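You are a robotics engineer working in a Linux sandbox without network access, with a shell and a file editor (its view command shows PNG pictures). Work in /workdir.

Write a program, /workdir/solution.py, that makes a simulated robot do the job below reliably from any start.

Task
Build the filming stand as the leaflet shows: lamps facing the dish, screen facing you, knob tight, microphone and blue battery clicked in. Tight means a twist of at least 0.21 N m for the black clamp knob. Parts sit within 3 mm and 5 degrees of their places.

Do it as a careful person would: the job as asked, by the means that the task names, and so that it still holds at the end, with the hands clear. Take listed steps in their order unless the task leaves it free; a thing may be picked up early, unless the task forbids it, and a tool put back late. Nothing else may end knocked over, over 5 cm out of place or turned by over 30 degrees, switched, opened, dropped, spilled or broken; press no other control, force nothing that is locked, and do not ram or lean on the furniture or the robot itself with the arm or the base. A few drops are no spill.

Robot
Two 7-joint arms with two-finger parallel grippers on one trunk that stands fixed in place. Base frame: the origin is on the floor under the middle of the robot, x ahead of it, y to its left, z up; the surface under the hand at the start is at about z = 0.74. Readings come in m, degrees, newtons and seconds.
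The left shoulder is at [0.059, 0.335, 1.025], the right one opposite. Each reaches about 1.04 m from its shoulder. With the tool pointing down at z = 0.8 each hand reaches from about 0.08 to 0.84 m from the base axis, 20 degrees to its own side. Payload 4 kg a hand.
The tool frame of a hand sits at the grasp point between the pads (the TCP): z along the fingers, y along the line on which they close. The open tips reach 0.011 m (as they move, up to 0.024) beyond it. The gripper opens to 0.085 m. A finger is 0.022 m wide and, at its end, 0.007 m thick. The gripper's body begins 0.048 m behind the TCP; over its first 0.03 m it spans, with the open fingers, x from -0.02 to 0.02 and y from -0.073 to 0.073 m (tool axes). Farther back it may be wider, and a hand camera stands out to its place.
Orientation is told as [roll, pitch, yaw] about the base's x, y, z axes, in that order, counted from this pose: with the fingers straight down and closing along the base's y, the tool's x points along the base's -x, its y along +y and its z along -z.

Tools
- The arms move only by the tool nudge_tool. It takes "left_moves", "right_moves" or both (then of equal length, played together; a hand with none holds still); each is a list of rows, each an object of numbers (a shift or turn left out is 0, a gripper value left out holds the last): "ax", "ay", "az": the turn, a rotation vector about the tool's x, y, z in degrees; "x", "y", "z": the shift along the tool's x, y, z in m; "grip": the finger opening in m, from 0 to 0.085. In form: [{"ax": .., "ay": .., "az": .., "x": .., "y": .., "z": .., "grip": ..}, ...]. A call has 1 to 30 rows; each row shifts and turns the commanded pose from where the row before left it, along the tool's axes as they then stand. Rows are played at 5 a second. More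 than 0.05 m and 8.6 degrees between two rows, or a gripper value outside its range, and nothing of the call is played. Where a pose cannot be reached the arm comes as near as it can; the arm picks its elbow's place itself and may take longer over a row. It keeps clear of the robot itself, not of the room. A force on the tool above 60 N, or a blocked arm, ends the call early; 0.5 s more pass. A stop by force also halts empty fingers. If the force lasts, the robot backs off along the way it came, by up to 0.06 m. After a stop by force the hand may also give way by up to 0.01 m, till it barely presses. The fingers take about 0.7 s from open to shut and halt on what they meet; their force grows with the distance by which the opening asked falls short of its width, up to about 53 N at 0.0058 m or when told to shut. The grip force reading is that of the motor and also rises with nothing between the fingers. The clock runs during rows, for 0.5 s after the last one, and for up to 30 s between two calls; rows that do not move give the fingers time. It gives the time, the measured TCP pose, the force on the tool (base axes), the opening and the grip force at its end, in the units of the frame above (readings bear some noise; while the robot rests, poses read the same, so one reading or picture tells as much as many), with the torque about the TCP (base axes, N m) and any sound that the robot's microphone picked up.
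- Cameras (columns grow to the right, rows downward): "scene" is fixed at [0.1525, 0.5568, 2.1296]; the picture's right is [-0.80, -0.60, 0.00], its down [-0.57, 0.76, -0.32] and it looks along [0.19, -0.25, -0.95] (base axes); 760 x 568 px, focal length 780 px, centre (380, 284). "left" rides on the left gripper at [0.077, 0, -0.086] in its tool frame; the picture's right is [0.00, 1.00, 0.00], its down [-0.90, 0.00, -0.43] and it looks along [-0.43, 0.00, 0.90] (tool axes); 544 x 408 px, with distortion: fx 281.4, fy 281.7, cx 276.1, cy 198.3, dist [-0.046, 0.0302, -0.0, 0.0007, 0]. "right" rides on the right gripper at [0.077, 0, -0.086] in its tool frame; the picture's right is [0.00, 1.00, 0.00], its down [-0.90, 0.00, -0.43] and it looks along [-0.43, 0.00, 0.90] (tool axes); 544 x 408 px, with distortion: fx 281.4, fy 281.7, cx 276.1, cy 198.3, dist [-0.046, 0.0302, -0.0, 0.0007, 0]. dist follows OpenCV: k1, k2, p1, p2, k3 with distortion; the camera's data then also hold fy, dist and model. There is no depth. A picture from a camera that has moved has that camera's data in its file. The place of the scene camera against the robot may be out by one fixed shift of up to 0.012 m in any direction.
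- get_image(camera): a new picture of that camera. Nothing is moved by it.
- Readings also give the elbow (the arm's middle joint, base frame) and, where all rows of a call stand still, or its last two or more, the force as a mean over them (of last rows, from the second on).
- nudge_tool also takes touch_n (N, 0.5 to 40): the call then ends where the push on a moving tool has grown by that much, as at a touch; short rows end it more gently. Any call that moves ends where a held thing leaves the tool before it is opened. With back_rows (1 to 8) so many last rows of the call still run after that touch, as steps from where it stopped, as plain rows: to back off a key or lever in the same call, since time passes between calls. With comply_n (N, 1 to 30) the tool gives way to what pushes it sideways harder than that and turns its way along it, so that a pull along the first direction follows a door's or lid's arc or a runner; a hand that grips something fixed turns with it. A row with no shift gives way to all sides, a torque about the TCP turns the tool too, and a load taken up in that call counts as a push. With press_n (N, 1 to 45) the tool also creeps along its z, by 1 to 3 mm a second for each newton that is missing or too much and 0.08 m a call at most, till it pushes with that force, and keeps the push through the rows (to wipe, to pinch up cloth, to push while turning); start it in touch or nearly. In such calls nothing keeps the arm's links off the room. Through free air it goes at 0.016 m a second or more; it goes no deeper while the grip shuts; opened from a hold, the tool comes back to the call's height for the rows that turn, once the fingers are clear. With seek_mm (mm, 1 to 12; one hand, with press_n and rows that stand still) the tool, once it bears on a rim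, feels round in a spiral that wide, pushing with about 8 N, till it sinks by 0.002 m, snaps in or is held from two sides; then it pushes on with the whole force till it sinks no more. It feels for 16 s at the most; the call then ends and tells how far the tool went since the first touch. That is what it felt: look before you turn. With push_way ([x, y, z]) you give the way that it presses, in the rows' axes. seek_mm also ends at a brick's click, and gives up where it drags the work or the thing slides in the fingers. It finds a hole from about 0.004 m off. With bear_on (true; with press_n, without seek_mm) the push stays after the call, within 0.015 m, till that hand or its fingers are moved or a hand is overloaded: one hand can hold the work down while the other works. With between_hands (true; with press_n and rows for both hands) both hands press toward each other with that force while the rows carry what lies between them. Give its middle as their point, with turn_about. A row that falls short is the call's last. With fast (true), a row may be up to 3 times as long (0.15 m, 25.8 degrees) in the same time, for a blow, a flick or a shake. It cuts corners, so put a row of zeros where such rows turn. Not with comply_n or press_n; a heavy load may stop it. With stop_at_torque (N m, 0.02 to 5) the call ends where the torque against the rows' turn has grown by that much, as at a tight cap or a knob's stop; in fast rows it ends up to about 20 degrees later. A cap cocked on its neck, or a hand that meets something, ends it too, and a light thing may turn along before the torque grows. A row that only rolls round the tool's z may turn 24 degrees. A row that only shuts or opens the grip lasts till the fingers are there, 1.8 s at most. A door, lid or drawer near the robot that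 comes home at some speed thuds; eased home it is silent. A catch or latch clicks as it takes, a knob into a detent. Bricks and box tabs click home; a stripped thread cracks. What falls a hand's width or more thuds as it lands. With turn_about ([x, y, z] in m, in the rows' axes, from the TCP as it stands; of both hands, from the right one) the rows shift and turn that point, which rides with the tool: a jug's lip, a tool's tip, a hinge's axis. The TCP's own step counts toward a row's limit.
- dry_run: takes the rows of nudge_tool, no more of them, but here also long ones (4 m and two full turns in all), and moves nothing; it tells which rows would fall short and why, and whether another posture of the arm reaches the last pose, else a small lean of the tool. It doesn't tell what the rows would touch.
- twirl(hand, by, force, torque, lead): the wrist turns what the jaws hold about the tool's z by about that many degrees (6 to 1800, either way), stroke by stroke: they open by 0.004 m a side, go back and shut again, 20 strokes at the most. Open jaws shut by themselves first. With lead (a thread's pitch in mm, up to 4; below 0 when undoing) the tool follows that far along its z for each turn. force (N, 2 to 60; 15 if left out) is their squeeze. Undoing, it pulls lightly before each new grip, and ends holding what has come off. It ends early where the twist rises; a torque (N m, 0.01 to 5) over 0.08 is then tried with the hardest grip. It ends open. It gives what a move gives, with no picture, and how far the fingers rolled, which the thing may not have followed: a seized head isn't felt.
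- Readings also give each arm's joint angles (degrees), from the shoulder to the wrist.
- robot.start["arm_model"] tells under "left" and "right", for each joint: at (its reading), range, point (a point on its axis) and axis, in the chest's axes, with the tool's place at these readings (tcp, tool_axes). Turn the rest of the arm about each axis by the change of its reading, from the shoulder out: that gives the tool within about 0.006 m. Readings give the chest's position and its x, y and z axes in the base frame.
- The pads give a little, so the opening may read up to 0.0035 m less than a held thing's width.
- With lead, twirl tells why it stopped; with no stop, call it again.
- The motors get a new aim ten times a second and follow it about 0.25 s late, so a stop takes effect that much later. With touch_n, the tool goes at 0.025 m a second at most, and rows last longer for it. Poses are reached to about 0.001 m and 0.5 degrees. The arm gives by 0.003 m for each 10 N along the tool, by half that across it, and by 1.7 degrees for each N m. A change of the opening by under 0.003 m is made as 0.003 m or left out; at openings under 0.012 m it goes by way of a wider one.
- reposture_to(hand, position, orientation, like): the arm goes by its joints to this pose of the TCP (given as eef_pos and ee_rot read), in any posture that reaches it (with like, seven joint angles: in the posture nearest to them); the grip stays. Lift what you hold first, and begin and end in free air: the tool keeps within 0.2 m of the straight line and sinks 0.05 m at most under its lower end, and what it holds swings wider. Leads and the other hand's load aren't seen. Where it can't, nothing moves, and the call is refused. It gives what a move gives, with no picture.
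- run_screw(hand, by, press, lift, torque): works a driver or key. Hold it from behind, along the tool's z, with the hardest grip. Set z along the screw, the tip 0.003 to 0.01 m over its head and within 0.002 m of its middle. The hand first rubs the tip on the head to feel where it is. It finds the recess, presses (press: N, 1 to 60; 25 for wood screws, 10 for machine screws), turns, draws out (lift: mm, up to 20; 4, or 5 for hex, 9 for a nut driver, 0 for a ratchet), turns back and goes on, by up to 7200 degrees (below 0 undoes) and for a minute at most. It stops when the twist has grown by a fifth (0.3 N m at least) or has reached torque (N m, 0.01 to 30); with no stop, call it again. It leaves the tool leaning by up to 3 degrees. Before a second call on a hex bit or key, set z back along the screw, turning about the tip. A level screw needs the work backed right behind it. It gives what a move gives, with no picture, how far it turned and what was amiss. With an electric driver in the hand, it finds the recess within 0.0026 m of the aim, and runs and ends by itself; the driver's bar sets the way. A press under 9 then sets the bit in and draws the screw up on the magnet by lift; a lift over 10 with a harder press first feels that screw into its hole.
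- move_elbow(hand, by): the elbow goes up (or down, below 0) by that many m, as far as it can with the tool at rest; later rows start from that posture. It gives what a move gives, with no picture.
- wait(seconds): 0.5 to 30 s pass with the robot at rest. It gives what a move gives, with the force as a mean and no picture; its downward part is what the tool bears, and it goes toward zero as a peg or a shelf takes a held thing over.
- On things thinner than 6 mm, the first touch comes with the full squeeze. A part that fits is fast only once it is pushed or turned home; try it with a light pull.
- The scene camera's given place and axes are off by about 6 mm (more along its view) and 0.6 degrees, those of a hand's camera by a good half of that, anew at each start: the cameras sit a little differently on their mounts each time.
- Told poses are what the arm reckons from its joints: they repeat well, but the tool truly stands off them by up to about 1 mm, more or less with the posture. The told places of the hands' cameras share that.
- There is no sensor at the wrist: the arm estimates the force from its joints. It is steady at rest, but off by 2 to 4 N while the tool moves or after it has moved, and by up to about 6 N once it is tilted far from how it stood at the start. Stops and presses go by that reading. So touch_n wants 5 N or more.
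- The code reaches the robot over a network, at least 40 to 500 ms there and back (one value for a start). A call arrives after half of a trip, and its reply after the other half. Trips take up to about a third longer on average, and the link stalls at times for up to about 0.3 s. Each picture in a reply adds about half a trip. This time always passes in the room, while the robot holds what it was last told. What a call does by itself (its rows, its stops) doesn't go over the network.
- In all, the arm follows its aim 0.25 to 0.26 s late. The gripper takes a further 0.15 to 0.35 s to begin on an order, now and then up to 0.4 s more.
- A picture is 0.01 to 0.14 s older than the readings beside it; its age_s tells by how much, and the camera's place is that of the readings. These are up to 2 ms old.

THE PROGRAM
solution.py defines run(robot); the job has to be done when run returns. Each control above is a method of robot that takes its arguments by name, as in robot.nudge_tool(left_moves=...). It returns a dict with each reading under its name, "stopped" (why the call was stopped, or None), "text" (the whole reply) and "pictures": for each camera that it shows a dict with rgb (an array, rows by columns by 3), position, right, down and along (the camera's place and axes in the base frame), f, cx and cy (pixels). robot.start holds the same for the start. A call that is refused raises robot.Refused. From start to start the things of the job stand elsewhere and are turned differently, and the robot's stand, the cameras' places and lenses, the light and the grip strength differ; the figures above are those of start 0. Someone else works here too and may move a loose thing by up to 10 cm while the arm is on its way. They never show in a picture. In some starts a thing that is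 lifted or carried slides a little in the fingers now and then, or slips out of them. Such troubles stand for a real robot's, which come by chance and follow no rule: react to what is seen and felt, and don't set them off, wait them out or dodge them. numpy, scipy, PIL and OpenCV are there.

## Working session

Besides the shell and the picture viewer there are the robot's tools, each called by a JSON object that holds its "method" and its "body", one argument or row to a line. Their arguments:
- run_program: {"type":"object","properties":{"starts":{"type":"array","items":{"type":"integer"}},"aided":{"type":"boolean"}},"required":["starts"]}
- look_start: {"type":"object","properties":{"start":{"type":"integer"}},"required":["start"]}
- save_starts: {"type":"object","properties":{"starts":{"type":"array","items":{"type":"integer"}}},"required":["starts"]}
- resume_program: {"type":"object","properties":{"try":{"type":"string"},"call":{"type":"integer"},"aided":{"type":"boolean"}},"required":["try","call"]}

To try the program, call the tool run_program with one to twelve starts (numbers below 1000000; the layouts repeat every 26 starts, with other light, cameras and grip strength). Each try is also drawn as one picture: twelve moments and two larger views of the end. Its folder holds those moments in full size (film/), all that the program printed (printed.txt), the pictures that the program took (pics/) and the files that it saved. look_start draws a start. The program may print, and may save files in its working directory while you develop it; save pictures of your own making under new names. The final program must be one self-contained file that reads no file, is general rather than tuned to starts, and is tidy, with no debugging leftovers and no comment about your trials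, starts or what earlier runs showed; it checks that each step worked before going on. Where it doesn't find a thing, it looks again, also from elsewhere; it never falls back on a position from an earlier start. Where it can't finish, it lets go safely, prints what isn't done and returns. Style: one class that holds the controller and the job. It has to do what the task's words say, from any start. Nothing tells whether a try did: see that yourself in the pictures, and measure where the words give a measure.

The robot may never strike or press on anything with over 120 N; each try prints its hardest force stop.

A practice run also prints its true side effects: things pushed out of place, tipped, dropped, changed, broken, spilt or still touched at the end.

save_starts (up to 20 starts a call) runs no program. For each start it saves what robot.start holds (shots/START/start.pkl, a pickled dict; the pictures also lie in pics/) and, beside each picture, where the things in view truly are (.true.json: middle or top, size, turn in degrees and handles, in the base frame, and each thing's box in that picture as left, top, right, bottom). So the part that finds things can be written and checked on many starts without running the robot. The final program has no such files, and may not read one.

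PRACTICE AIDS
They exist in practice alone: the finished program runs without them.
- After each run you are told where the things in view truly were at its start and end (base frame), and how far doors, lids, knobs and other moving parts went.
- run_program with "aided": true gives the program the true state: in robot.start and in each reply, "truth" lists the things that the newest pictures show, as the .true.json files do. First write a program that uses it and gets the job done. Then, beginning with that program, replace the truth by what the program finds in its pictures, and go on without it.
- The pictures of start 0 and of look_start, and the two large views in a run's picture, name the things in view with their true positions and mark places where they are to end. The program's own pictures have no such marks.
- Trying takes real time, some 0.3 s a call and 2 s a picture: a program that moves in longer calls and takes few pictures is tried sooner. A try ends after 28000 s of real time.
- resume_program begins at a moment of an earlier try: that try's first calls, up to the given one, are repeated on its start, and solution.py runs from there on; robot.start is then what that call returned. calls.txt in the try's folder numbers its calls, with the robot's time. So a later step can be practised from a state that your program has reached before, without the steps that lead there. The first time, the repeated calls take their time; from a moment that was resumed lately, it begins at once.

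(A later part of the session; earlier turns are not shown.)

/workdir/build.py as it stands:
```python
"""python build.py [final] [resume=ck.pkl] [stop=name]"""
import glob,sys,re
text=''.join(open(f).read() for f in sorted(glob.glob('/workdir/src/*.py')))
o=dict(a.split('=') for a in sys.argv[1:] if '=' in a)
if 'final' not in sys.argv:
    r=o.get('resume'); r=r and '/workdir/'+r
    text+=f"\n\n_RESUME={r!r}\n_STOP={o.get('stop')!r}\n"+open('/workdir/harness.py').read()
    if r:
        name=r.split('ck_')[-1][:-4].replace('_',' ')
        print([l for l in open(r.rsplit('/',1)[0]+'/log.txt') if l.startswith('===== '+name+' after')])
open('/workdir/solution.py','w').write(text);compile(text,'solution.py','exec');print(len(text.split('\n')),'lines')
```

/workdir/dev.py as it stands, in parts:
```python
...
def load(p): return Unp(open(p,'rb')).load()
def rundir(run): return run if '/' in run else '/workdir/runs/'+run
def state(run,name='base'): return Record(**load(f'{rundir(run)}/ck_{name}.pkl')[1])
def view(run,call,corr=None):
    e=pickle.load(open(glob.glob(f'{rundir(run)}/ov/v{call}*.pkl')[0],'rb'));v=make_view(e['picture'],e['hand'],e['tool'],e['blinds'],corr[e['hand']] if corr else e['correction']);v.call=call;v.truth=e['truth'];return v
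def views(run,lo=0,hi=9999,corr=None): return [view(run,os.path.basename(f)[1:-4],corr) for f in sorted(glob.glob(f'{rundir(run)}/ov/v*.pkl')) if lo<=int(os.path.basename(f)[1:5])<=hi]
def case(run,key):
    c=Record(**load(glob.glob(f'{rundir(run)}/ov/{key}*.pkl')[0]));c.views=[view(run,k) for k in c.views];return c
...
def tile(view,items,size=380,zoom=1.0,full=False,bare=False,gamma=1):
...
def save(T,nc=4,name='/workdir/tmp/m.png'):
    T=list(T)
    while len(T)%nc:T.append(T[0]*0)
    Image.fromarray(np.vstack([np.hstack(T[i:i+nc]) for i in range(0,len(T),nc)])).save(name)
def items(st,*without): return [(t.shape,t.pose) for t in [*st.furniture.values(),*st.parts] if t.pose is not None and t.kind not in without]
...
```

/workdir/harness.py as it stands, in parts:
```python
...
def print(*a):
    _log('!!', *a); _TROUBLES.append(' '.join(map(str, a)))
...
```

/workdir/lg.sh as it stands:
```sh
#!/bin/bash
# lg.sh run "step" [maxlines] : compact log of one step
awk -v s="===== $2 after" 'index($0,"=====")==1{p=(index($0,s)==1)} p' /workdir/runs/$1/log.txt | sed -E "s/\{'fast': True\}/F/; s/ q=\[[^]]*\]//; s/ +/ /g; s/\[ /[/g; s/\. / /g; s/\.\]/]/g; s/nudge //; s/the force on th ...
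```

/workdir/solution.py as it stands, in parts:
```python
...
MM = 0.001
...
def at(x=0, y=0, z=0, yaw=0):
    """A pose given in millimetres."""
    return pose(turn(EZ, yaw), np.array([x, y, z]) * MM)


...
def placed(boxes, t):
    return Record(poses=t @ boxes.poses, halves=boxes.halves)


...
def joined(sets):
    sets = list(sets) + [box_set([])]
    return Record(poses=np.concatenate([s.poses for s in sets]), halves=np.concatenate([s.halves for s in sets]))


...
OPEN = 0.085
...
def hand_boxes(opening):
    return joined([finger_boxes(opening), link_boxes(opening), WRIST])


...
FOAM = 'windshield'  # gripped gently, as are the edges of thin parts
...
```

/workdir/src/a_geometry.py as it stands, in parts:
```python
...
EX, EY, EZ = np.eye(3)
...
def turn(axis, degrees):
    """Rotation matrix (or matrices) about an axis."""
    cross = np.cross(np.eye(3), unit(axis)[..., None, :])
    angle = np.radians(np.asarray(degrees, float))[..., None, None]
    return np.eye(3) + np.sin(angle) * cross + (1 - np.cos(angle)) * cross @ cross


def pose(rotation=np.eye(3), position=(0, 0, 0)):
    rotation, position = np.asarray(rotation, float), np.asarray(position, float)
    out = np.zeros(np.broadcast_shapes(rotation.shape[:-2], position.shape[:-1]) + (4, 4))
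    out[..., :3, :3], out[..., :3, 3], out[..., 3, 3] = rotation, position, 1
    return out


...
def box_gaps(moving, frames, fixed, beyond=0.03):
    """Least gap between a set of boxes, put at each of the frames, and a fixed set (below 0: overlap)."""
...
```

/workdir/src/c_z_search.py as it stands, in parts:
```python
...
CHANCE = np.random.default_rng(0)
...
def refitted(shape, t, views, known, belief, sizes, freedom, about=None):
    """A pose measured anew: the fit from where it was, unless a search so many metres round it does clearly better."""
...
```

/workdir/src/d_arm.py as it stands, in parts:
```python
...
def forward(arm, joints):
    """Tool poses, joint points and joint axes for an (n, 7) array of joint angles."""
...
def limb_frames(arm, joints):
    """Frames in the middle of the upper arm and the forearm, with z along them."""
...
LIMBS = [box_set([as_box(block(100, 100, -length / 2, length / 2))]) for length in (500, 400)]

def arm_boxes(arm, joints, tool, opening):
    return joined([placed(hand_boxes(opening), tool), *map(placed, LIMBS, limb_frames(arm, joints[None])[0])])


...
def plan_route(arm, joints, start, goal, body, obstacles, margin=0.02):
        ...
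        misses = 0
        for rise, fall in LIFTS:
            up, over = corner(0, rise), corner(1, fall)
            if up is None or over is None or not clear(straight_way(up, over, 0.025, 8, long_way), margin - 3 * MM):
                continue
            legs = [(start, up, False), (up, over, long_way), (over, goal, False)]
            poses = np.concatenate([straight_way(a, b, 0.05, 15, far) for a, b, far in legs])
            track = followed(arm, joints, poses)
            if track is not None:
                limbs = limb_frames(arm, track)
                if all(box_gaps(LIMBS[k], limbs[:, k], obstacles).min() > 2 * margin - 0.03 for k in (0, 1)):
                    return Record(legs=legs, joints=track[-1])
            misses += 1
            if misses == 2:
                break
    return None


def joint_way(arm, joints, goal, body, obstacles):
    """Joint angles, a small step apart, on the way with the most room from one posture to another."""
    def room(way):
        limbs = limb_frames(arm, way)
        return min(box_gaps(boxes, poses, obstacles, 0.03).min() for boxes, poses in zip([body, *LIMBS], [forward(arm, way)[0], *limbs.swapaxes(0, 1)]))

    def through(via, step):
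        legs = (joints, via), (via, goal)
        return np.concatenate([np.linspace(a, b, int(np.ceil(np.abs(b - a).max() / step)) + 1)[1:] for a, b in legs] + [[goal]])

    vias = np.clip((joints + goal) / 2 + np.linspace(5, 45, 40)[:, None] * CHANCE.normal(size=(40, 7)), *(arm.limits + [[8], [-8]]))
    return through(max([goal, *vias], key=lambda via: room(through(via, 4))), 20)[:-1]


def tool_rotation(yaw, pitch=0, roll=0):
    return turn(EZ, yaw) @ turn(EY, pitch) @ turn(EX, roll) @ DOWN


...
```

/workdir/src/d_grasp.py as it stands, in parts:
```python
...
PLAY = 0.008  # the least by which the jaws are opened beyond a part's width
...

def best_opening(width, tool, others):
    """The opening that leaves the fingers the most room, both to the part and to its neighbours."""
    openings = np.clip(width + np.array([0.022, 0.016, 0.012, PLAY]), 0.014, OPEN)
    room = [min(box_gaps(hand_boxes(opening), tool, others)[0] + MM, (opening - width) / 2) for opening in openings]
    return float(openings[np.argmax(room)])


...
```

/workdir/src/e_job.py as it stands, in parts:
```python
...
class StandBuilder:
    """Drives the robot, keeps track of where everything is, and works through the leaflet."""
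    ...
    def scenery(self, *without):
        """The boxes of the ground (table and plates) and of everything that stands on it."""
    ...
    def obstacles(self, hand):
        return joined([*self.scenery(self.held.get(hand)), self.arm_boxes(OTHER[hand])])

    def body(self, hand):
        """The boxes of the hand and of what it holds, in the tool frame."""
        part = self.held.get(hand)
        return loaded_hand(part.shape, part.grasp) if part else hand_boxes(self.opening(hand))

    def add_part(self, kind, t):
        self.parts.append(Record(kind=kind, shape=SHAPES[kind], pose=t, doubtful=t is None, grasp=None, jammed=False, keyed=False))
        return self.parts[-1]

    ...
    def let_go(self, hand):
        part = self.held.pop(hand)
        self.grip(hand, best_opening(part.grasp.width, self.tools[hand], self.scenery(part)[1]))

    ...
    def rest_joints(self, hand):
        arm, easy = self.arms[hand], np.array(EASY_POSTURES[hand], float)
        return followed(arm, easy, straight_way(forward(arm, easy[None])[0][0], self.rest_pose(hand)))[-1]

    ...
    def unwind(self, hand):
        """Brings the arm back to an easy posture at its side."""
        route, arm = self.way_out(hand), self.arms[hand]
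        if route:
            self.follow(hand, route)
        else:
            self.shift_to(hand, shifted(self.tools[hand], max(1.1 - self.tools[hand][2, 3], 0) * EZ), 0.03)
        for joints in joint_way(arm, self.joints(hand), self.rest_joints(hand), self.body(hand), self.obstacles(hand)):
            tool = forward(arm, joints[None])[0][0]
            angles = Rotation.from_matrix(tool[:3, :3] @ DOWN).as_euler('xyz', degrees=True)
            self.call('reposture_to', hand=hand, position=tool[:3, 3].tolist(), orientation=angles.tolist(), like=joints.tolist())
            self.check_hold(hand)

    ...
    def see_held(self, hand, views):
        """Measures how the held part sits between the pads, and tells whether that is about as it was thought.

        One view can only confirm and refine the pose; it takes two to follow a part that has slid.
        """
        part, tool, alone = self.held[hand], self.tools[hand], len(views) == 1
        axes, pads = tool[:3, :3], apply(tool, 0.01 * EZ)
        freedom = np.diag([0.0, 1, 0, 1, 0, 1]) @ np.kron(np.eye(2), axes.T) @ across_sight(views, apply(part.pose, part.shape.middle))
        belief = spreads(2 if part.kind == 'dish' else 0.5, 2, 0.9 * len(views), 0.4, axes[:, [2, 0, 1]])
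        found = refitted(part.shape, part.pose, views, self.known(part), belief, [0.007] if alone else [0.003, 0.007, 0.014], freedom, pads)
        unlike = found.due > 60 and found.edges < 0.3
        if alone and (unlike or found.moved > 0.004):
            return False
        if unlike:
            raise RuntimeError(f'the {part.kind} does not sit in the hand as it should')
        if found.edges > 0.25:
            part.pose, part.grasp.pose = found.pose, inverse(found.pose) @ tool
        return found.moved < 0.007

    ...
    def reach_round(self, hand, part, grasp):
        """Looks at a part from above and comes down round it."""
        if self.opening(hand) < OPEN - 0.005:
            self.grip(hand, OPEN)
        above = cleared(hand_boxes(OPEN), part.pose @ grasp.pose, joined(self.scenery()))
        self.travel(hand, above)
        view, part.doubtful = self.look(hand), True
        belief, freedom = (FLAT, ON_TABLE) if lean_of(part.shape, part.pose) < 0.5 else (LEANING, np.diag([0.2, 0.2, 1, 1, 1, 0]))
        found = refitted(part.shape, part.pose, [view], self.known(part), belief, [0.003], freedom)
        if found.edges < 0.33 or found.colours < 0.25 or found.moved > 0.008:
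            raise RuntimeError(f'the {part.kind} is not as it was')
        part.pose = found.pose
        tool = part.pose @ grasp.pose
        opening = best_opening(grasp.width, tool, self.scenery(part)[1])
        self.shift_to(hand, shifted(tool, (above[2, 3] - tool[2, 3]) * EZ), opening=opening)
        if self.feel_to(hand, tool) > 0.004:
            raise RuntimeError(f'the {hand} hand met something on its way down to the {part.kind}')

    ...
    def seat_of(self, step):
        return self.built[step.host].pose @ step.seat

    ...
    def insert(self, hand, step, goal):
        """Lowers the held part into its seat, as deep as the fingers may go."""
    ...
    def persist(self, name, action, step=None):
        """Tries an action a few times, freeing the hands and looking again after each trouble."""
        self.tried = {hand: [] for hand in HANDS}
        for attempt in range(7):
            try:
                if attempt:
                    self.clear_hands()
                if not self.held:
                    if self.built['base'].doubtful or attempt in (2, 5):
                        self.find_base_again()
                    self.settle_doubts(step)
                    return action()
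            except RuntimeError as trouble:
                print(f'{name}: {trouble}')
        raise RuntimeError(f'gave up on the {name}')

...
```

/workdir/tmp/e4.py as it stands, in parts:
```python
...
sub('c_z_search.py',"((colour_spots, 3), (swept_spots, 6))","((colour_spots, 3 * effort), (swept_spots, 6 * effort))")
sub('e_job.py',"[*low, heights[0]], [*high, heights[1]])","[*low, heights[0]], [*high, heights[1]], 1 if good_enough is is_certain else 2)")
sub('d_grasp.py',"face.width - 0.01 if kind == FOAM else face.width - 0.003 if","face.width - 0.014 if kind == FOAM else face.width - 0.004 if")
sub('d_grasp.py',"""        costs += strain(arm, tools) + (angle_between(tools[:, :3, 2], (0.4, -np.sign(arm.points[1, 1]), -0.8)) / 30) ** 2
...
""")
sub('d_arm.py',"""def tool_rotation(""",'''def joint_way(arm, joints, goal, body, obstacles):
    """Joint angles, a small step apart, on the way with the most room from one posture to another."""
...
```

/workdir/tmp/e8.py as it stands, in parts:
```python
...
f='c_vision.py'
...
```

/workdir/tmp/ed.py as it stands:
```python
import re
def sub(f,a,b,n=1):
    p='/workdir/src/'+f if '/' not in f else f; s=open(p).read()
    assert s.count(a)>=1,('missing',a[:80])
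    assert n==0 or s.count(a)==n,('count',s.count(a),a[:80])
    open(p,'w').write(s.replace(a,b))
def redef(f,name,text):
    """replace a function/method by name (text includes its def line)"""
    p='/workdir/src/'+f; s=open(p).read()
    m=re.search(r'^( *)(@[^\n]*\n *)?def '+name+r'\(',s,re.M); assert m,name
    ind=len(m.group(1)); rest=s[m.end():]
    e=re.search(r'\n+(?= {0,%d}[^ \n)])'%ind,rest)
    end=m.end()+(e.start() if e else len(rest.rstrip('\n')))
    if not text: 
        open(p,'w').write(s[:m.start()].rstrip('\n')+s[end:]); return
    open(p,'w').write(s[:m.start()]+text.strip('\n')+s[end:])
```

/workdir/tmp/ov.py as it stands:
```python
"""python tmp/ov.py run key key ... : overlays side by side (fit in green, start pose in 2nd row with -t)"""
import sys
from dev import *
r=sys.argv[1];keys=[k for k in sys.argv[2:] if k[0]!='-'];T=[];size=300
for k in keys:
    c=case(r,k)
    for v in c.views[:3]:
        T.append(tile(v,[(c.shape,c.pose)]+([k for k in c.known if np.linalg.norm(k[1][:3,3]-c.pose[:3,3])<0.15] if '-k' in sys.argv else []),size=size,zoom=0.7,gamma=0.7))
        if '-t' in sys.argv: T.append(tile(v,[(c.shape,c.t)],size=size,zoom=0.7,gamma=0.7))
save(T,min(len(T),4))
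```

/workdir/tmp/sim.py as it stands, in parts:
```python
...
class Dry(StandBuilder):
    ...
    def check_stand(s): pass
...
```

```bash
cd /workdir && cat > tmp/e5.py <<'EOF'
from ed import *
redef('d_arm.py','joint_way','''
def joint_way(arm, joints, goal, body, obstacles):
    """Joint angles, a small step apart, on a clear way from one posture to another; or None."""
    span = np.abs(goal - joints).max()
    for spread in np.linspace(0.03 * span, 45, 40):
        shares = np.linspace(0, 1, 5 * int((span + 3 * spread) / 20 + 1) + 1)[1:, None]
        way = np.clip(joints + shares * (goal - joints) + 4 * shares * (1 - shares) * spread * CHANCE.normal(size=7), *arm.limits)
        if min(box_gaps(body, forward(arm, way)[0], obstacles).min(), limb_gap(arm, way, obstacles)) > 0.012:
            return way[4::5]
    return None
''')
sub('d_arm.py',"""def arm_boxes(""",'''def limb_gap(arm, joints, obstacles):
    """How near the upper arm and the forearm come to the obstacles in any of these postures."""
    return min(box_gaps(limb, frames, obstacles).min() for limb, frames in zip(LIMBS, limb_frames(arm, joints).swapaxes(0, 1)))


def arm_boxes(''')
sub('d_arm.py',"""            if track is not None:
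                limbs = limb_frames(arm, track)
                if all(box_gaps(LIMBS[k], limbs[:, k], obstacles).min() > 2 * margin - 0.03 for k in (0, 1)):
                    return Record(legs=legs, joints=track[-1])
""","""            if track is not None and limb_gap(arm, track, obstacles) > 2 * margin - 0.03:
                return Record(legs=legs, joints=track[-1])
""")
sub('e_job.py',"""        for joints in joint_way(arm, self.joints(hand), self.rest_joints(hand), self.body(hand), self.obstacles(hand)):
            tool = forward(arm, joints[None])[0][0]
""","""        way = joint_way(arm, self.joints(hand), self.rest_joints(hand), self.body(hand), self.obstacles(hand))
        if way is None:
            raise RuntimeError(f'the {hand} arm has no room to unwind')
        for joints, tool in zip(way, forward(arm, way)[0]):
""")
EOF
cd tmp && python e5.py && cd .. && python build.py && W=170 ./lg.sh 023_start111 'blue battery' 48 | grep -v "n=[0-9]* F p\|move_" | cut -c1-175; ./tr.sh 023_start109 "base: the base is not" 6 1 | cut -c1-170
```

```text
2907 lines
===== blue battery after call 511 real=1287
> plan_transfer blue battery@[441 -403 749.6][90 25.6 156.6]
 > plan_passing blue battery@[441 -403 749.6][90 25.6 156.6]  [1] [8]   .
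> plan_transfer blue battery@[441 -403 749.6][90 25.6 156.6] [1] 0
< plan_transfer cpu=0.1 plan(cost=3.9 right grasp([-1.4 22.4 17 ][-90 0 -150] w=34 c=2.7) second=None)
> plan_transfer blue battery@[508 -433 755.3][90 0 -173.4]
 > plan_passing blue battery@[508 -433 755.3][90 0 -173.4]  [1] [8]   .
 < plan_passing cpu=0.5 plan(cost=6.5 right grasp([0 20.7 7 ][90 -90 0] w=24 c=1.2) second=grasp([0 0 50.1][180 0 180] w=10 c=0.8))
< plan_transfer cpu=0.6 plan(cost=6.5 right grasp([0 20.7 7 ][90 -90 0] w=24 c=1.2) second=grasp([0 0 50.1][180 0 180] w=10 c=0.8))
> plan_transfer blue battery@[441 -403 749.6][90 25.6 156.6] [1] 0
< plan_transfer cpu=0.1 plan(cost=3.9 right grasp([-1.4 22.4 17 ][-90 0 -150] w=34 c=2.7) second=None)
> plan_transfer blue battery@[489.9 -319.3 755.1][90 0 66.6]
 > plan_passing blue battery@[489.9 -319.3 755.1][90 0 66.6]  [1] [8]   .
 < plan_passing cpu=0.6 plan(cost=6.5 right grasp([0 20.7 7 ][90 -90 0] w=24 c=1.2) second=grasp([0 0 50.1][180 0 180] w=10 c=0.8))
< plan_transfer cpu=0.7 plan(cost=6.5 right grasp([0 20.7 7 ][90 -90 0] w=24 c=1.2) second=grasp([0 0 50.1][180 0 180] w=10 c=0.8))
> plan_transfer blue battery@[441 -403 749.6][90 25.6 156.6] [1] 0
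< plan_transfer cpu=0.1 plan(cost=3.9 right grasp([-1.4 22.4 17 ][-90 0 -150] w=34 c=2.7) second=None)
> plan_transfer blue battery@[551.6 -305.8 755 ][90 0 126.6]
 > plan_passing blue battery@[551.6 -305.8 755 ][90 0 126.6]  [1] [8]   .
 < plan_passing cpu=0.5 plan(cost=6.5 right grasp([0 20.7 7 ][90 -90 0] w=24 c=1.2) second=grasp([0 0 50.1][180 0 180] w=10 c=0.8))
< plan_transfer cpu=0.7 plan(cost=6.5 right grasp([0 20.7 7 ][90 -90 0] w=24 c=1.2) second=grasp([0 0 50.1][180 0 180] w=10 c=0.8))
> plan_transfer blue battery@[441 -403 749.6][90 25.6 156.6] [1] 0
< plan_transfer cpu=0.1 plan(cost=5.1 right grasp([-1.4 22.4 17 ][90 0 30] w=34 c=2.7) second=None)
> plan_transfer blue battery@[550.5 -242.6 754.8][90 0 -113.4]
 > plan_passing blue battery@[550.5 -242.6 754.8][90 0 -113.4]  [1] [8]   .
 < plan_passing cpu=0.7 plan(cost=6.5 right grasp([0 20.7 7 ][90 90 0] w=24 c=1.2) second=grasp([0 0 50.1][180 0 180] w=10 c=0.8))
< plan_transfer cpu=0.8 plan(cost=6.5 right grasp([0 20.7 7 ][90 90 0] w=24 c=1.2) second=grasp([0 0 50.1][180 0 180] w=10 c=0.8))
> plan_transfer blue battery@[441 -403 749.6][90 25.6 156.6] [1] 0
< plan_transfer cpu=0.1 plan(cost=5.4 right grasp([-1.4 22.4 17 ][-90 0 -150] w=34 c=2.7) second=None)
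> plan_transfer blue battery@[596.9 -252.4 754.8][90 0 -173.4]
 > plan_passing blue battery@[596.9 -252.4 754.8][90 0 -173.4]  [1] [8]   .
 < plan_passing cpu=0.6 plan(cost=6.5 right grasp([0 20.7 7 ][90 -90 0] w=24 c=1.2) second=grasp([0 0 50.1][180 0 180] w=10 c=0.8))
< plan_transfer cpu=0.7 plan(cost=6.5 right grasp([0 20.7 7 ][90 -90 0] w=24 c=1.2) second=grasp([0 0 50.1][180 0 180] w=10 c=0.8))
> plan_transfer blue battery@[441 -403 749.6][90 25.6 156.6] [1] 0
 > plan_passing blue battery@[441 -403 749.6][90 25.6 156.6]  [1] [1]   .
< plan_transfer cpu=0.1 plan(cost=10.5 left grasp([5.9 21.9 17 ][-90 0 165] w=34 c=1.3) second=None)
> plan_transfer blue battery@[556.5 289.8 754.7][90 0 -53.4]
 > plan_passing blue battery@[556.5 289.8 754.7][90 0 -53.4]  [1] [8]   .
 < plan_passing cpu=0.7 plan(cost=6.5 left grasp([0 20.7 7 ][90 -90 0] w=24 c=1.2) second=grasp([0 0 50.1][180 0 180] w=10 c=0.8))
< plan_transfer cpu=0.8 plan(cost=6.5 left grasp([0 20.7 7 ][90 -90 0] w=24 c=1.2) second=grasp([0 0 50.1][180 0 180] w=10 c=0.8))
> plan_transfer blue battery@[441 -403 749.6][90 25.6 156.6] [1] 0
 > plan_passing blue battery@[441 -403 749.6][90 25.6 156.6]  [1] [1]   .
< plan_transfer cpu=0.2 plan(cost=10.5 left grasp([5.9 21.9 17 ][-90 0 165] w=34 c=1.3) second=None)
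> plan_transfer blue battery@[558.4 332.9 754.9][90 0 -113.4]
 > plan_passing blue battery@[558.4 332.9 754.9][90 0 -113.4]  [1] [8]   .
 < plan_passing cpu=0.7 plan(cost=6.5 left grasp([0 20.7 7 ][90 90 0] w=24 c=1.2) second=grasp([0 0 50.1][180 0 180] w=10 c=0.8))
< plan_transfer cpu=0.8 plan(cost=6.5 left grasp([0 20.7 7 ][90 90 0] w=24 c=1.2) second=grasp([0 0 50.1][180 0 180] w=10 c=0.8))
> plan_transfer blue battery@[441 -403 749.6][90 25.6 156.6] [1] 0
 #61 move_ r n=0 {'by': 0.3} p=[410 -456.5 1069.4] r=[0 0 -90] F=[-0.5 1.5 1.6] w=85.1 g=0 q=[-63 15 -55 91 12 80 97] : row 1
 #62 repos r n=0  p=[409.9 -456.3 1070 ] r=[0 -0 -90] F=[-3.1 2.3 1.1] w=85.1 g=0 q=[-17 8 4 93 0 79 111] 
 > reach_round left base@[572.3 72.2 740.1][0 -0 -92.2] grasp([-0 70 57.6][180 0 180] w=30 c=0.2)
 #63 l n=13 F p=[640.4 68.9 827.3] r=[0 0 -92] F=[3.6 -0.5 -0.4] w=85.1 g=0 q=[45 63 54 59 -48 78 -87] 
 #64 move_ l n=0 {'by': 0.3} p=[640.9 69.1 827.5] r=[0 0 -92] F=[1.5 -0.3 1.3] w=85.1 g=0 q=[33 56 21 58 -19 68 -101] : row 1
 ~ 0065_001_reach_round_base d=[-0.5 1.8 0 ][-0 0 0.2] due=3289 e=0.09 c=0.42
!! base: the base is not as it was
> free_hand left
```

```bash
cd /workdir && grep -A400 "===== blue" runs/023_start111/log.txt | grep -v "plan_\|move_\|'fast'" | cut -c1-150 | sed 's/  */ /g' | head -24; python tmp/ov.py 023_start109 0065_001 && cp tmp/m.png tmp/m1.png; ls runs/023_start111/ov | grep -i "reach_round_blue" | grep jpg
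```

```text
===== blue battery after call 511 t=1318 real=1287
> set_aside blue battery@[ 441. -403. 749.6][ 90. 25.6 156.6] plan(cost=3.9 right grasp([-1.4 22.4 17. ][ -90. -0. -150.] w=34 c=2.7) second=No
 > reach_round right blue battery@[ 441. -403. 749.6][ 90. 25.6 156.6] grasp([-1.4 22.4 17. ][ -90. -0. -150.] w=34 c=2.7)
 ~ 0513_185_reach_round_bluebattery d=[ 4.8 0.9 -0.6][-3. -2.9 -5. ] due=238 e=0.52 c=0.89
 #514 t=1334 nudge r n=4 p=[ 433.5 -383.1 801.2] r=[ -4. 1. 155.] F=[ 0.4 0.9 -0.3] w=56.4 g=0 q=[ -5 31 9 120 -19 29 5] 
 #515 t=1336 nudge r n=8 {'touch_n': 8} p=[ 434.1 -383.6 769.5] r=[ -4. 0. 156.] F=[ 0.4 -0.8 0.1] w=56.4 g=0 q=[ -6 36 8 121 -20 24 6] 
 #516 t=1338 nudge r n=2 p=[ 434.3 -384.8 773.9] r=[ -4. 1. 156.] F=[0. 0.1 0.1] w=0.0 g=33 q=[ -6 35 8 121 -20 24 6] STOP stopped in row 1
 #517 t=1340 nudge r n=2 p=[ 434.3 -384.9 773.8] r=[ -4. 1. 156.] F=[-0.1 0.1 -0.1] w=50.0 g=0 q=[ -6 35 8 121 -20 24 6] 
!! blue battery: the right hand did not get hold of the blue battery
> free_hand left
> free_hand right
 #518 t=1342 nudge r n=3 p=[ 433.8 -385.2 803.9] r=[ -4. 1. 156.] F=[ 0.5 0.9 -1.9] w=50.0 g=0 q=[ -4 31 10 120 -18 29 4] 
> find_again blue battery@[ 436.4 -401.6 748.3][ 85.3 30.5 153.1]
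 #521 t=1349 nudge r n=2 p=[ 410.2 -505.6 1070.4] r=[ 0. -0. -90.] F=[0.2 1. 0.5] w=85.2 g=0 q=[-57 15 -39 88 10 80 107] 
 > find_in blue battery@[ 436.4 -401.6 748.3][ 85.3 30.5 153.1] [4] [ 0.43 -0.59] [ 0.64 -0.19]
 < find_in cpu=0.4 found([ 441.3 -393.6 745. ][ 90. 0. 156.7] due=654 e=0.71 c=0.84 lead=0.73)
> set_aside blue battery@[ 441.3 -393.6 745. ][ 90. 0. 156.7] plan(cost=2.8 right grasp([ 5. 19.9 17. ][90. 0. -0.] w=34 c=1.1) second=None)
 > reach_round right blue battery@[ 441.3 -393.6 745. ][ 90. 0. 156.7] grasp([ 5. 19.9 17. ][90. 0. -0.] w=34 c=1.1)
 ~ 0532_186_reach_round_bluebattery d=[ 0. -0. -0.1][-0. -0.6 -0. ] due=250 e=0.72 c=0.98
 #533 t=1376 nudge r n=3 p=[ 443.9 -376.3 794.6] r=[ -0. 0. -24.] F=[ 0.2 0.9 -0.1] w=55.9 g=0 q=[-26 37 -27 116 29 34 136] 
 #534 t=1379 nudge r n=8 {'touch_n': 8} p=[ 443.7 -376.3 769.3] r=[ 0. -0. -24.] F=[-0.8 -0.2 2.4] w=56.4 g=1 q=[-24 40 -24 117 32 29 133] STO
!! blue battery: the right hand met something on its way down to the blue battery
> free_hand left
> free_hand right
0513_185_reach_round_bluebattery.jpg
0532_186_reach_round_bluebattery.jpg
0557_189_reach_round_bluebattery.jpg
0578_190_reach_round_bluebattery.jpg
```

```bash
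cd /workdir && cat > tmp/x.py <<'EOF'
from dev import *
c=case('023_start109','0065_001');a=tile(c.views[0],[(c.shape,c.pose)],full=True)
c=case('023_start111','0532_186');b=tile(c.views[0],[(c.shape,c.pose)],full=True)
save([a,b],2)
EOF
python tmp/x.py; grep -A3 "#534 \|#516 " runs/023_start111/log.txt | grep "#534\|#516" | cut -c130-400
```

```text
STOP stopped in row 1 (right hand): the held thing left the tool; the commanded pose is now the measured one 
 117  32  29 133] STOP stopped in row 8 (right hand): the force on the tool changed by as much as was asked; the commanded pose now lies on the row's line, as far along as t 
```

View /workdir/tmp/m.png

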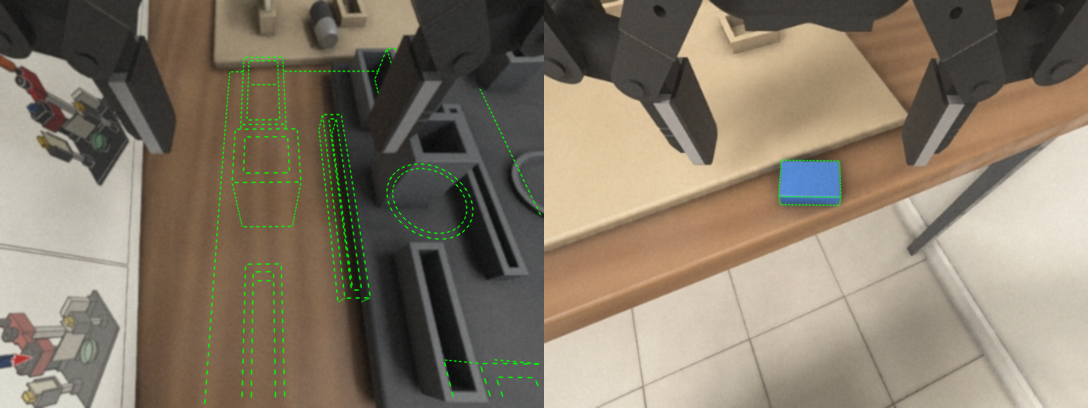

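```bash
cd /workdir && cat > tmp/e6.py <<'EOF'
from ed import *
redef('d_grasp.py','best_opening','''
def best_opening(width, tool, ground, others):
    """The opening that leaves the fingers the most room: to the part, to its neighbours and to the plates' rims."""
    openings = np.clip(width + np.array([0.022, 0.016, 0.012, PLAY]), 0.014, OPEN)
    about = joined([others, placed(ground, at(z=-4))])
    room = [min(box_gaps(hand_boxes(opening), tool, about)[0] + MM, (opening - width) / 2) for opening in openings]
    return float(openings[np.argmax(room)])
''')
sub('e_job.py',"self.tools[hand], self.scenery(part)[1]))","self.tools[hand], *self.scenery(part)))")
sub('e_job.py',"best_opening(grasp.width, tool, self.scenery(part)[1])","best_opening(grasp.width, tool, *self.scenery(part))")
sub('e_job.py',"for attempt in range(7):","for attempt in range(9):")
EOF
cd tmp && python e6.py && cd .. && python build.py && python -m pyflakes solution.py 2>/dev/null | head; timeout 550 python tmp/sim.py 023_start112 2>&1 | tail -5 | cut -c1-200; df -h /workdir | tail -1
```

```text
2908 lines
    goals = self.seat_of(step) @ (turns[turns[:, 2, 2] > 0] if parts[0].keyed else turns)
                                                               ^^^^^^^^^^^^^^
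AttributeError: 'types.SimpleNamespace' object has no attribute 'keyed'

bas[to [526.4  -8.7 740. ] [  0.   0. -90.] REPOSTURE] refcar[] clock 111 calls 24
/dev/vda        252G  5.5G   76G   7% /
```

```bash
cd /workdir && python - <<'EOF'
s=open('dev.py').read()
s=s.replace("def state(run,name='base'): return Record(**load(f'{rundir(run)}/ck_{name}.pkl')[1])","""def state(run,name='base'):
    st=Record(**load(f'{rundir(run)}/ck_{name}.pkl')[1]);fresh=vars(StandBuilder.add_part(Record(parts=[]),'card',None))
    for p in st.parts: vars(p).update({k:v for k,v in fresh.items() if not hasattr(p,k)})
    return st""")
open('dev.py','w').write(s)
EOF
cat tmp/sim.py | cut -c1-220
```

```text
"""kinematic dry run of the job from survey checkpoints: python tmp/sim.py run..."""
from dev import *
import traceback
def stub(shape,t,*a,**k): return Record(pose=t,edges=.7,colours=.8,due=900,evidence=500,moved=0,lead=1)
import dev;dev.refitted=stub
class Dry(StandBuilder):
    def __init__(s,st): vars(s).update(vars(st));s.clicked=False;[setattr(p,'jammed',False) for p in s.parts];s.want=0;s.clock=0;s.notes=[];s.calls=0
    def call(s,control,**k):
        s.calls+=1;s.clicked=True;s.readings['stopped']=None;s.readings['heard']='click'
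        if control=='twirl': s.readings['stopped']='torque asked';s.readings[k['hand']+'_width']=.047
        if control=='reposture_to':
            h=k['hand'];T=pose(tool_rotation(k['orientation'][2]),k['position']);q=np.array(k['like'],float)
            for _ in range(20): q,_=joint_step(s.arms[h],q,T)
            s.readings[h+'_joint angles']=q;s.set_tool(h,T);s.notes.append('REPOSTURE');s.clock+=8
        if control=='move_elbow':
            h=k['hand'];q=s.joints(h);T=s.tools[h]
            for _ in range(30):
                q=q-np.array([0,0,np.clip(q[2],-3,3),0,0,0,0])
                for _ in range(2): q,_=joint_step(s.arms[h],q,T)
            s.readings[h+'_joint angles']=q;s.clock+=2
        for h in HANDS:
            rows=k.get(h+'_moves',[]);T=s.tools[h];q=s.joints(h);s.clock+=len(rows)*.2+.4
            for w in rows:
                T=T@pose(Rotation.from_rotvec(np.radians([w.get(a,0) for a in('ax','ay','az')])).as_matrix(),[w.get(a,0) for a in'xyz'])
                for _ in range(5): q,e=joint_step(s.arms[h],q,T)
                if e>.004 or (q<s.arms[h].limits[0]).any() or (q>s.arms[h].limits[1]).any(): s.notes.append('SHORT'+h[0]+('e' if e>.004 else 'q%d'%np.argmax((q<s.arms[h].limits[0])|(q>s.arms[h].limits[1])))+':'+next(fr.n
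                if 'grip' in w: s.readings[h+'_width']=max(w['grip'],s.want);s.readings[h+'_grasp_force']=40*(s.want>0)
            s.readings[h+'_joint angles']=q;s.set_tool(h,T)
        return s.readings
    def shut_on(s,hand,kind,grasp):
        s.want=grasp.width;super().shut_on(hand,kind,grasp);s.want=0
    def carry_base(s,plan):
        s.notes.append('to '+show(plan.way[-1]));super().carry_base(plan)
    def look(s,hand): return Record(camera=s.tools[hand]@MOUNT)
    def look_across(s,hand,step):
        v=super().look_across(hand,step);m=apply(s.seat_of(step),step.depth*EZ)
        s.notes.append('x%d'%angle_between(v[0].camera[:3,3]-m,(s.tools[hand]@MOUNT)[:3,3]-m) if v else 'NOVIEW');return v
    def see_seated(s,hand,part,step):
        part.pose=nearest_alike(part.shape,s.seat_of(step),part.pose);part.doubtful=False;return 0
    def find_base_again(s): s.built['base'].doubtful=False
    def find_again(s,part):
        if part.pose is None: raise RuntimeError('missing')
        part.doubtful=False
    def put_down(s,hand,goal):
        part=s.held[hand];s.travel(hand,cleared(s.body(hand),goal@part.grasp.pose,joined(s.scenery(part))));s.shift_to(hand,goal@part.grasp.pose);s.let_go(hand);s.rise(hand,.05);s.notes.append('aside '+part.kind)
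    def fetch(s,part,plan):
        g=plan.second or plan.grasp;tilt=lambda t:int(angle_between(t[:3,2],-EZ))
        s.notes.append(f"{plan.hand[0]}{'>' if plan.second else ''}{plan.cost:.0f}{' EDGE' if g.shut else ''}");return super().fetch(part,plan)
    def check_stand(s): pass
    def persist(s,name,action,kind=None):
        t=time.time();s.notes=[]
        try: super().persist(name,action,kind)
        finally: s.out.append(f"{''.join(w[:3] for w in name.split())}[{'%ds '%(time.time()-t) if time.time()-t>15 else ''}{' '.join(dict.fromkeys(s.notes))}]")
if __name__=='__main__':
  for r in sys.argv[1:]:
    b=Dry(state(r));b.find_everything=lambda:None;b.out=[];print('==',r)
    for p in b.parts:
        if p.pose is None:
            c=([t['centre'] for t in truths(int(r.split('start')[-1])) if t['kind']==p.kind]+[(0.6,-0.45,0.76)])[0];p.pose=pose(position=np.array(c)-p.shape.middle);p.doubtful=False
    try: b.run()
    except Exception: print(traceback.format_exc()[-400:])
    print(' '.join(b.out),f'clock {b.clock:.0f} calls {b.calls}',flush=True)
```

```bash
cd /workdir && python - <<'EOF'
s=open('tmp/sim.py').read()
s=s.replace("tool_rotation(k['orientation'][2])","tool_rotation(*k['orientation'][::-1])")
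s=s.replace("    def check_stand(s): pass\n","""    def check_stand(s): pass
    def finish_part(s,part,step,height):
        if step.kind=='blue battery' and not part.keyed:
            part.pose, part.keyed, part.jammed = s.seat_of(step) @ pose(turn(EX, 180), 2 * part.shape.middle), True, True;raise RuntimeError('flip')
        super().finish_part(part,step,height)
""")
s=s.replace("print(' '.join(b.out),","print(' '.join(o for o in b.out if any(w in o for w in ('SHORT','NOVIEW','REPO','aside','blubat'))),")
open('tmp/sim.py','w').write(s)
EOF
(timeout 570 python tmp/sim.py 023_start112 023_start105 023_start109 023_start111 017_start78 > tmp/s1.txt 2>&1 & timeout 570 python tmp/sim.py 023_start124 023_start126 017_start80 017_start88 017_start90 > tmp/s2.txt 2>&1; wait); cat tmp/s1.txt tmp/s2.txt | grep -v "flip\|is built" | cut -c1-260
```

```text
== 023_start112
bas[to [526.4  -8.7 740. ] [  0.   0. -90.] REPOSTURE] blubat[r>10 x73 l>10 REPOSTURE x53] clock 962 calls 408
== 023_start105
bas[r3 aside yellow battery to [433.3  83.5 740. ] [  0.   0. -90.] REPOSTURE] blubat[17s r3 aside blue battery l>7 x69 l>6] clock 943 calls 424
== 023_start109
bas[to [522.3  72.2 740. ] [  0.   0. -90.] REPOSTURE] blubat[r6 x43 l>10 x57] clock 813 calls 377
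== 023_start111
bas[to [546.7  24.4 740. ] [  0.   0. -90.] REPOSTURE] mic[r2 aside microphone r7 x74] blubat[r4 aside blue battery r>7 x70 l>6 REPOSTURE x53] clock 910 calls 405
== 017_start78
blubat[r>8 x44 r>12 REPOSTURE] clock 874 calls 380
== 023_start124
bas[to [520.5 133.1 740. ] [  0.   0. -90.] REPOSTURE] blubat[r>7 x57 r>11 REPOSTURE x59] clock 974 calls 406
== 023_start126
bas[to [473.7  79.9 740. ] [  0.   0. -90.] REPOSTURE] blubat[r>7 x32 l>9 x54] clock 865 calls 383
== 017_start80
boo[l1 SHORTlq6:shift_to SHORTlq6:feel_to x57 SHORTlq6:grip] kno[l4 SHORTlq6:grip REPOSTURE x72] blubat[r1 aside blue battery r>9 x61 l>11 x43] clock 890 calls 391
== 017_start88
bas[to [504.  -25.2 740. ] [  0.   0. -90.] REPOSTURE] mic[r6 NOVIEW] blubat[r>11 x53 l>9] clock 880 calls 386
== 017_start90
powban[l1 REPOSTURE x36] mic[r6 NOVIEW] blubat[r>12 x75 l>11 SHORTlq6:grip SHORTlq6:shift_to x44] clock 850 calls 376
```

```bash
cd /workdir && cat > tmp/held1.py <<'EOF'
from dev import *
from multiprocessing import Pool
import collections
def one(f):
    r=f.split('/')[1];k=os.path.basename(f)[:8]
    if len(load(f)['views'])>1: return
    c=case(r,k);belief,size,freedom,about=c.args
    x=refitted(c.shape,c.t,c.views,c.known,belief,[0.007],freedom,about)
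    return f.split('_')[-1][:-4],x.edges,x.moved*1000,x.due
if __name__=='__main__':
    fs=sorted(f for p in sys.argv[1:] for f in glob.glob(f'runs/{p}*/ov/*see_held*.pkl'))
    E=collections.defaultdict(list)
    for x in Pool(2).map(one,fs):
        if x: E[x[0]].append(x[1:])
    for k,v in E.items(): v=np.array(v);print(k,len(v),'edges',np.percentile(v[:,0],[0,10,50]).round(2),'moved',np.percentile(v[:,1],[50,75,90]).round(1),'due',v[:,2].min().round(),'rejected',((v[:,1]>4)|(v[:,0]<0.3)&(v[:,2]>60)).sum())
EOF
python tmp/held1.py 017 023; python - <<'EOF'
import sys;sys.path.insert(0,'/workdir')
from dev import *
print(state('017_start80').arms['left'].limits)
EOF
```

```text
card 17 edges [0.57 0.61 0.66] moved [0.5 0.6 0.8] due 210.0 rejected 0
dish 17 edges [0.64 0.67 0.74] moved [0.5 0.6 0.7] due 690.0 rejected 0
monitor 17 edges [0.44 0.5  0.61] moved [0.8 0.9 1.2] due 208.0 rejected 0
powerbank 20 edges [0.36 0.44 0.61] moved [1.4 1.7 2.5] due 270.0 rejected 0
stalk 35 edges [0.36 0.5  0.6 ] moved [0.7 0.8 1.4] due 127.0 rejected 2
head 38 edges [0.19 0.5  0.63] moved [0.6 0.7 1.1] due 304.0 rejected 1
diffuser 30 edges [0.37 0.54 0.58] moved [0.4 0.6 0.7] due 129.0 rejected 1
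yellowbattery 37 edges [0.46 0.52 0.6 ] moved [1.  1.3 2. ] due 160.0 rejected 2
column 16 edges [0.5  0.51 0.57] moved [0.7 1.1 1.8] due 268.0 rejected 1
boom 16 edges [0.21 0.47 0.61] moved [1.3 1.9 7.2] due 1079.0 rejected 3
knob 15 edges [0.57 0.61 0.67] moved [0.5 0.5 0.8] due 319.0 rejected 0
microphone 20 edges [0.45 0.51 0.68] moved [0.5 0.7 1.2] due 172.0 rejected 0
camera 16 edges [0.39 0.49 0.6 ] moved [1.2 1.4 2.8] due 628.0 rejected 0
windshield 6 edges [0.31 0.32 0.35] moved [0.2 4.7 6.4] due 120.0 rejected 2
bluebattery 11 edges [0.5 0.5 0.6] moved [0.6 0.8 1. ] due 98.0 rejected 0
[[-175. -126. -175.    2. -175. -117. -175.]
 [ 175.  126.  175.  145.  175.  117.  175.]]
```

```bash
cd /workdir && cat > tmp/e7.py <<'EOF'
from ed import *
sub('e_job.py',"unlike = found.due > 60 and found.edges < 0.3","unlike = found.due > 60 and found.edges < (0.15 if part.kind == FOAM else 0.3)")
EOF
cd tmp && python e7.py && cd .. && python build.py && cp solution.py tmp/solution_038.py
```

```text
2908 lines
```

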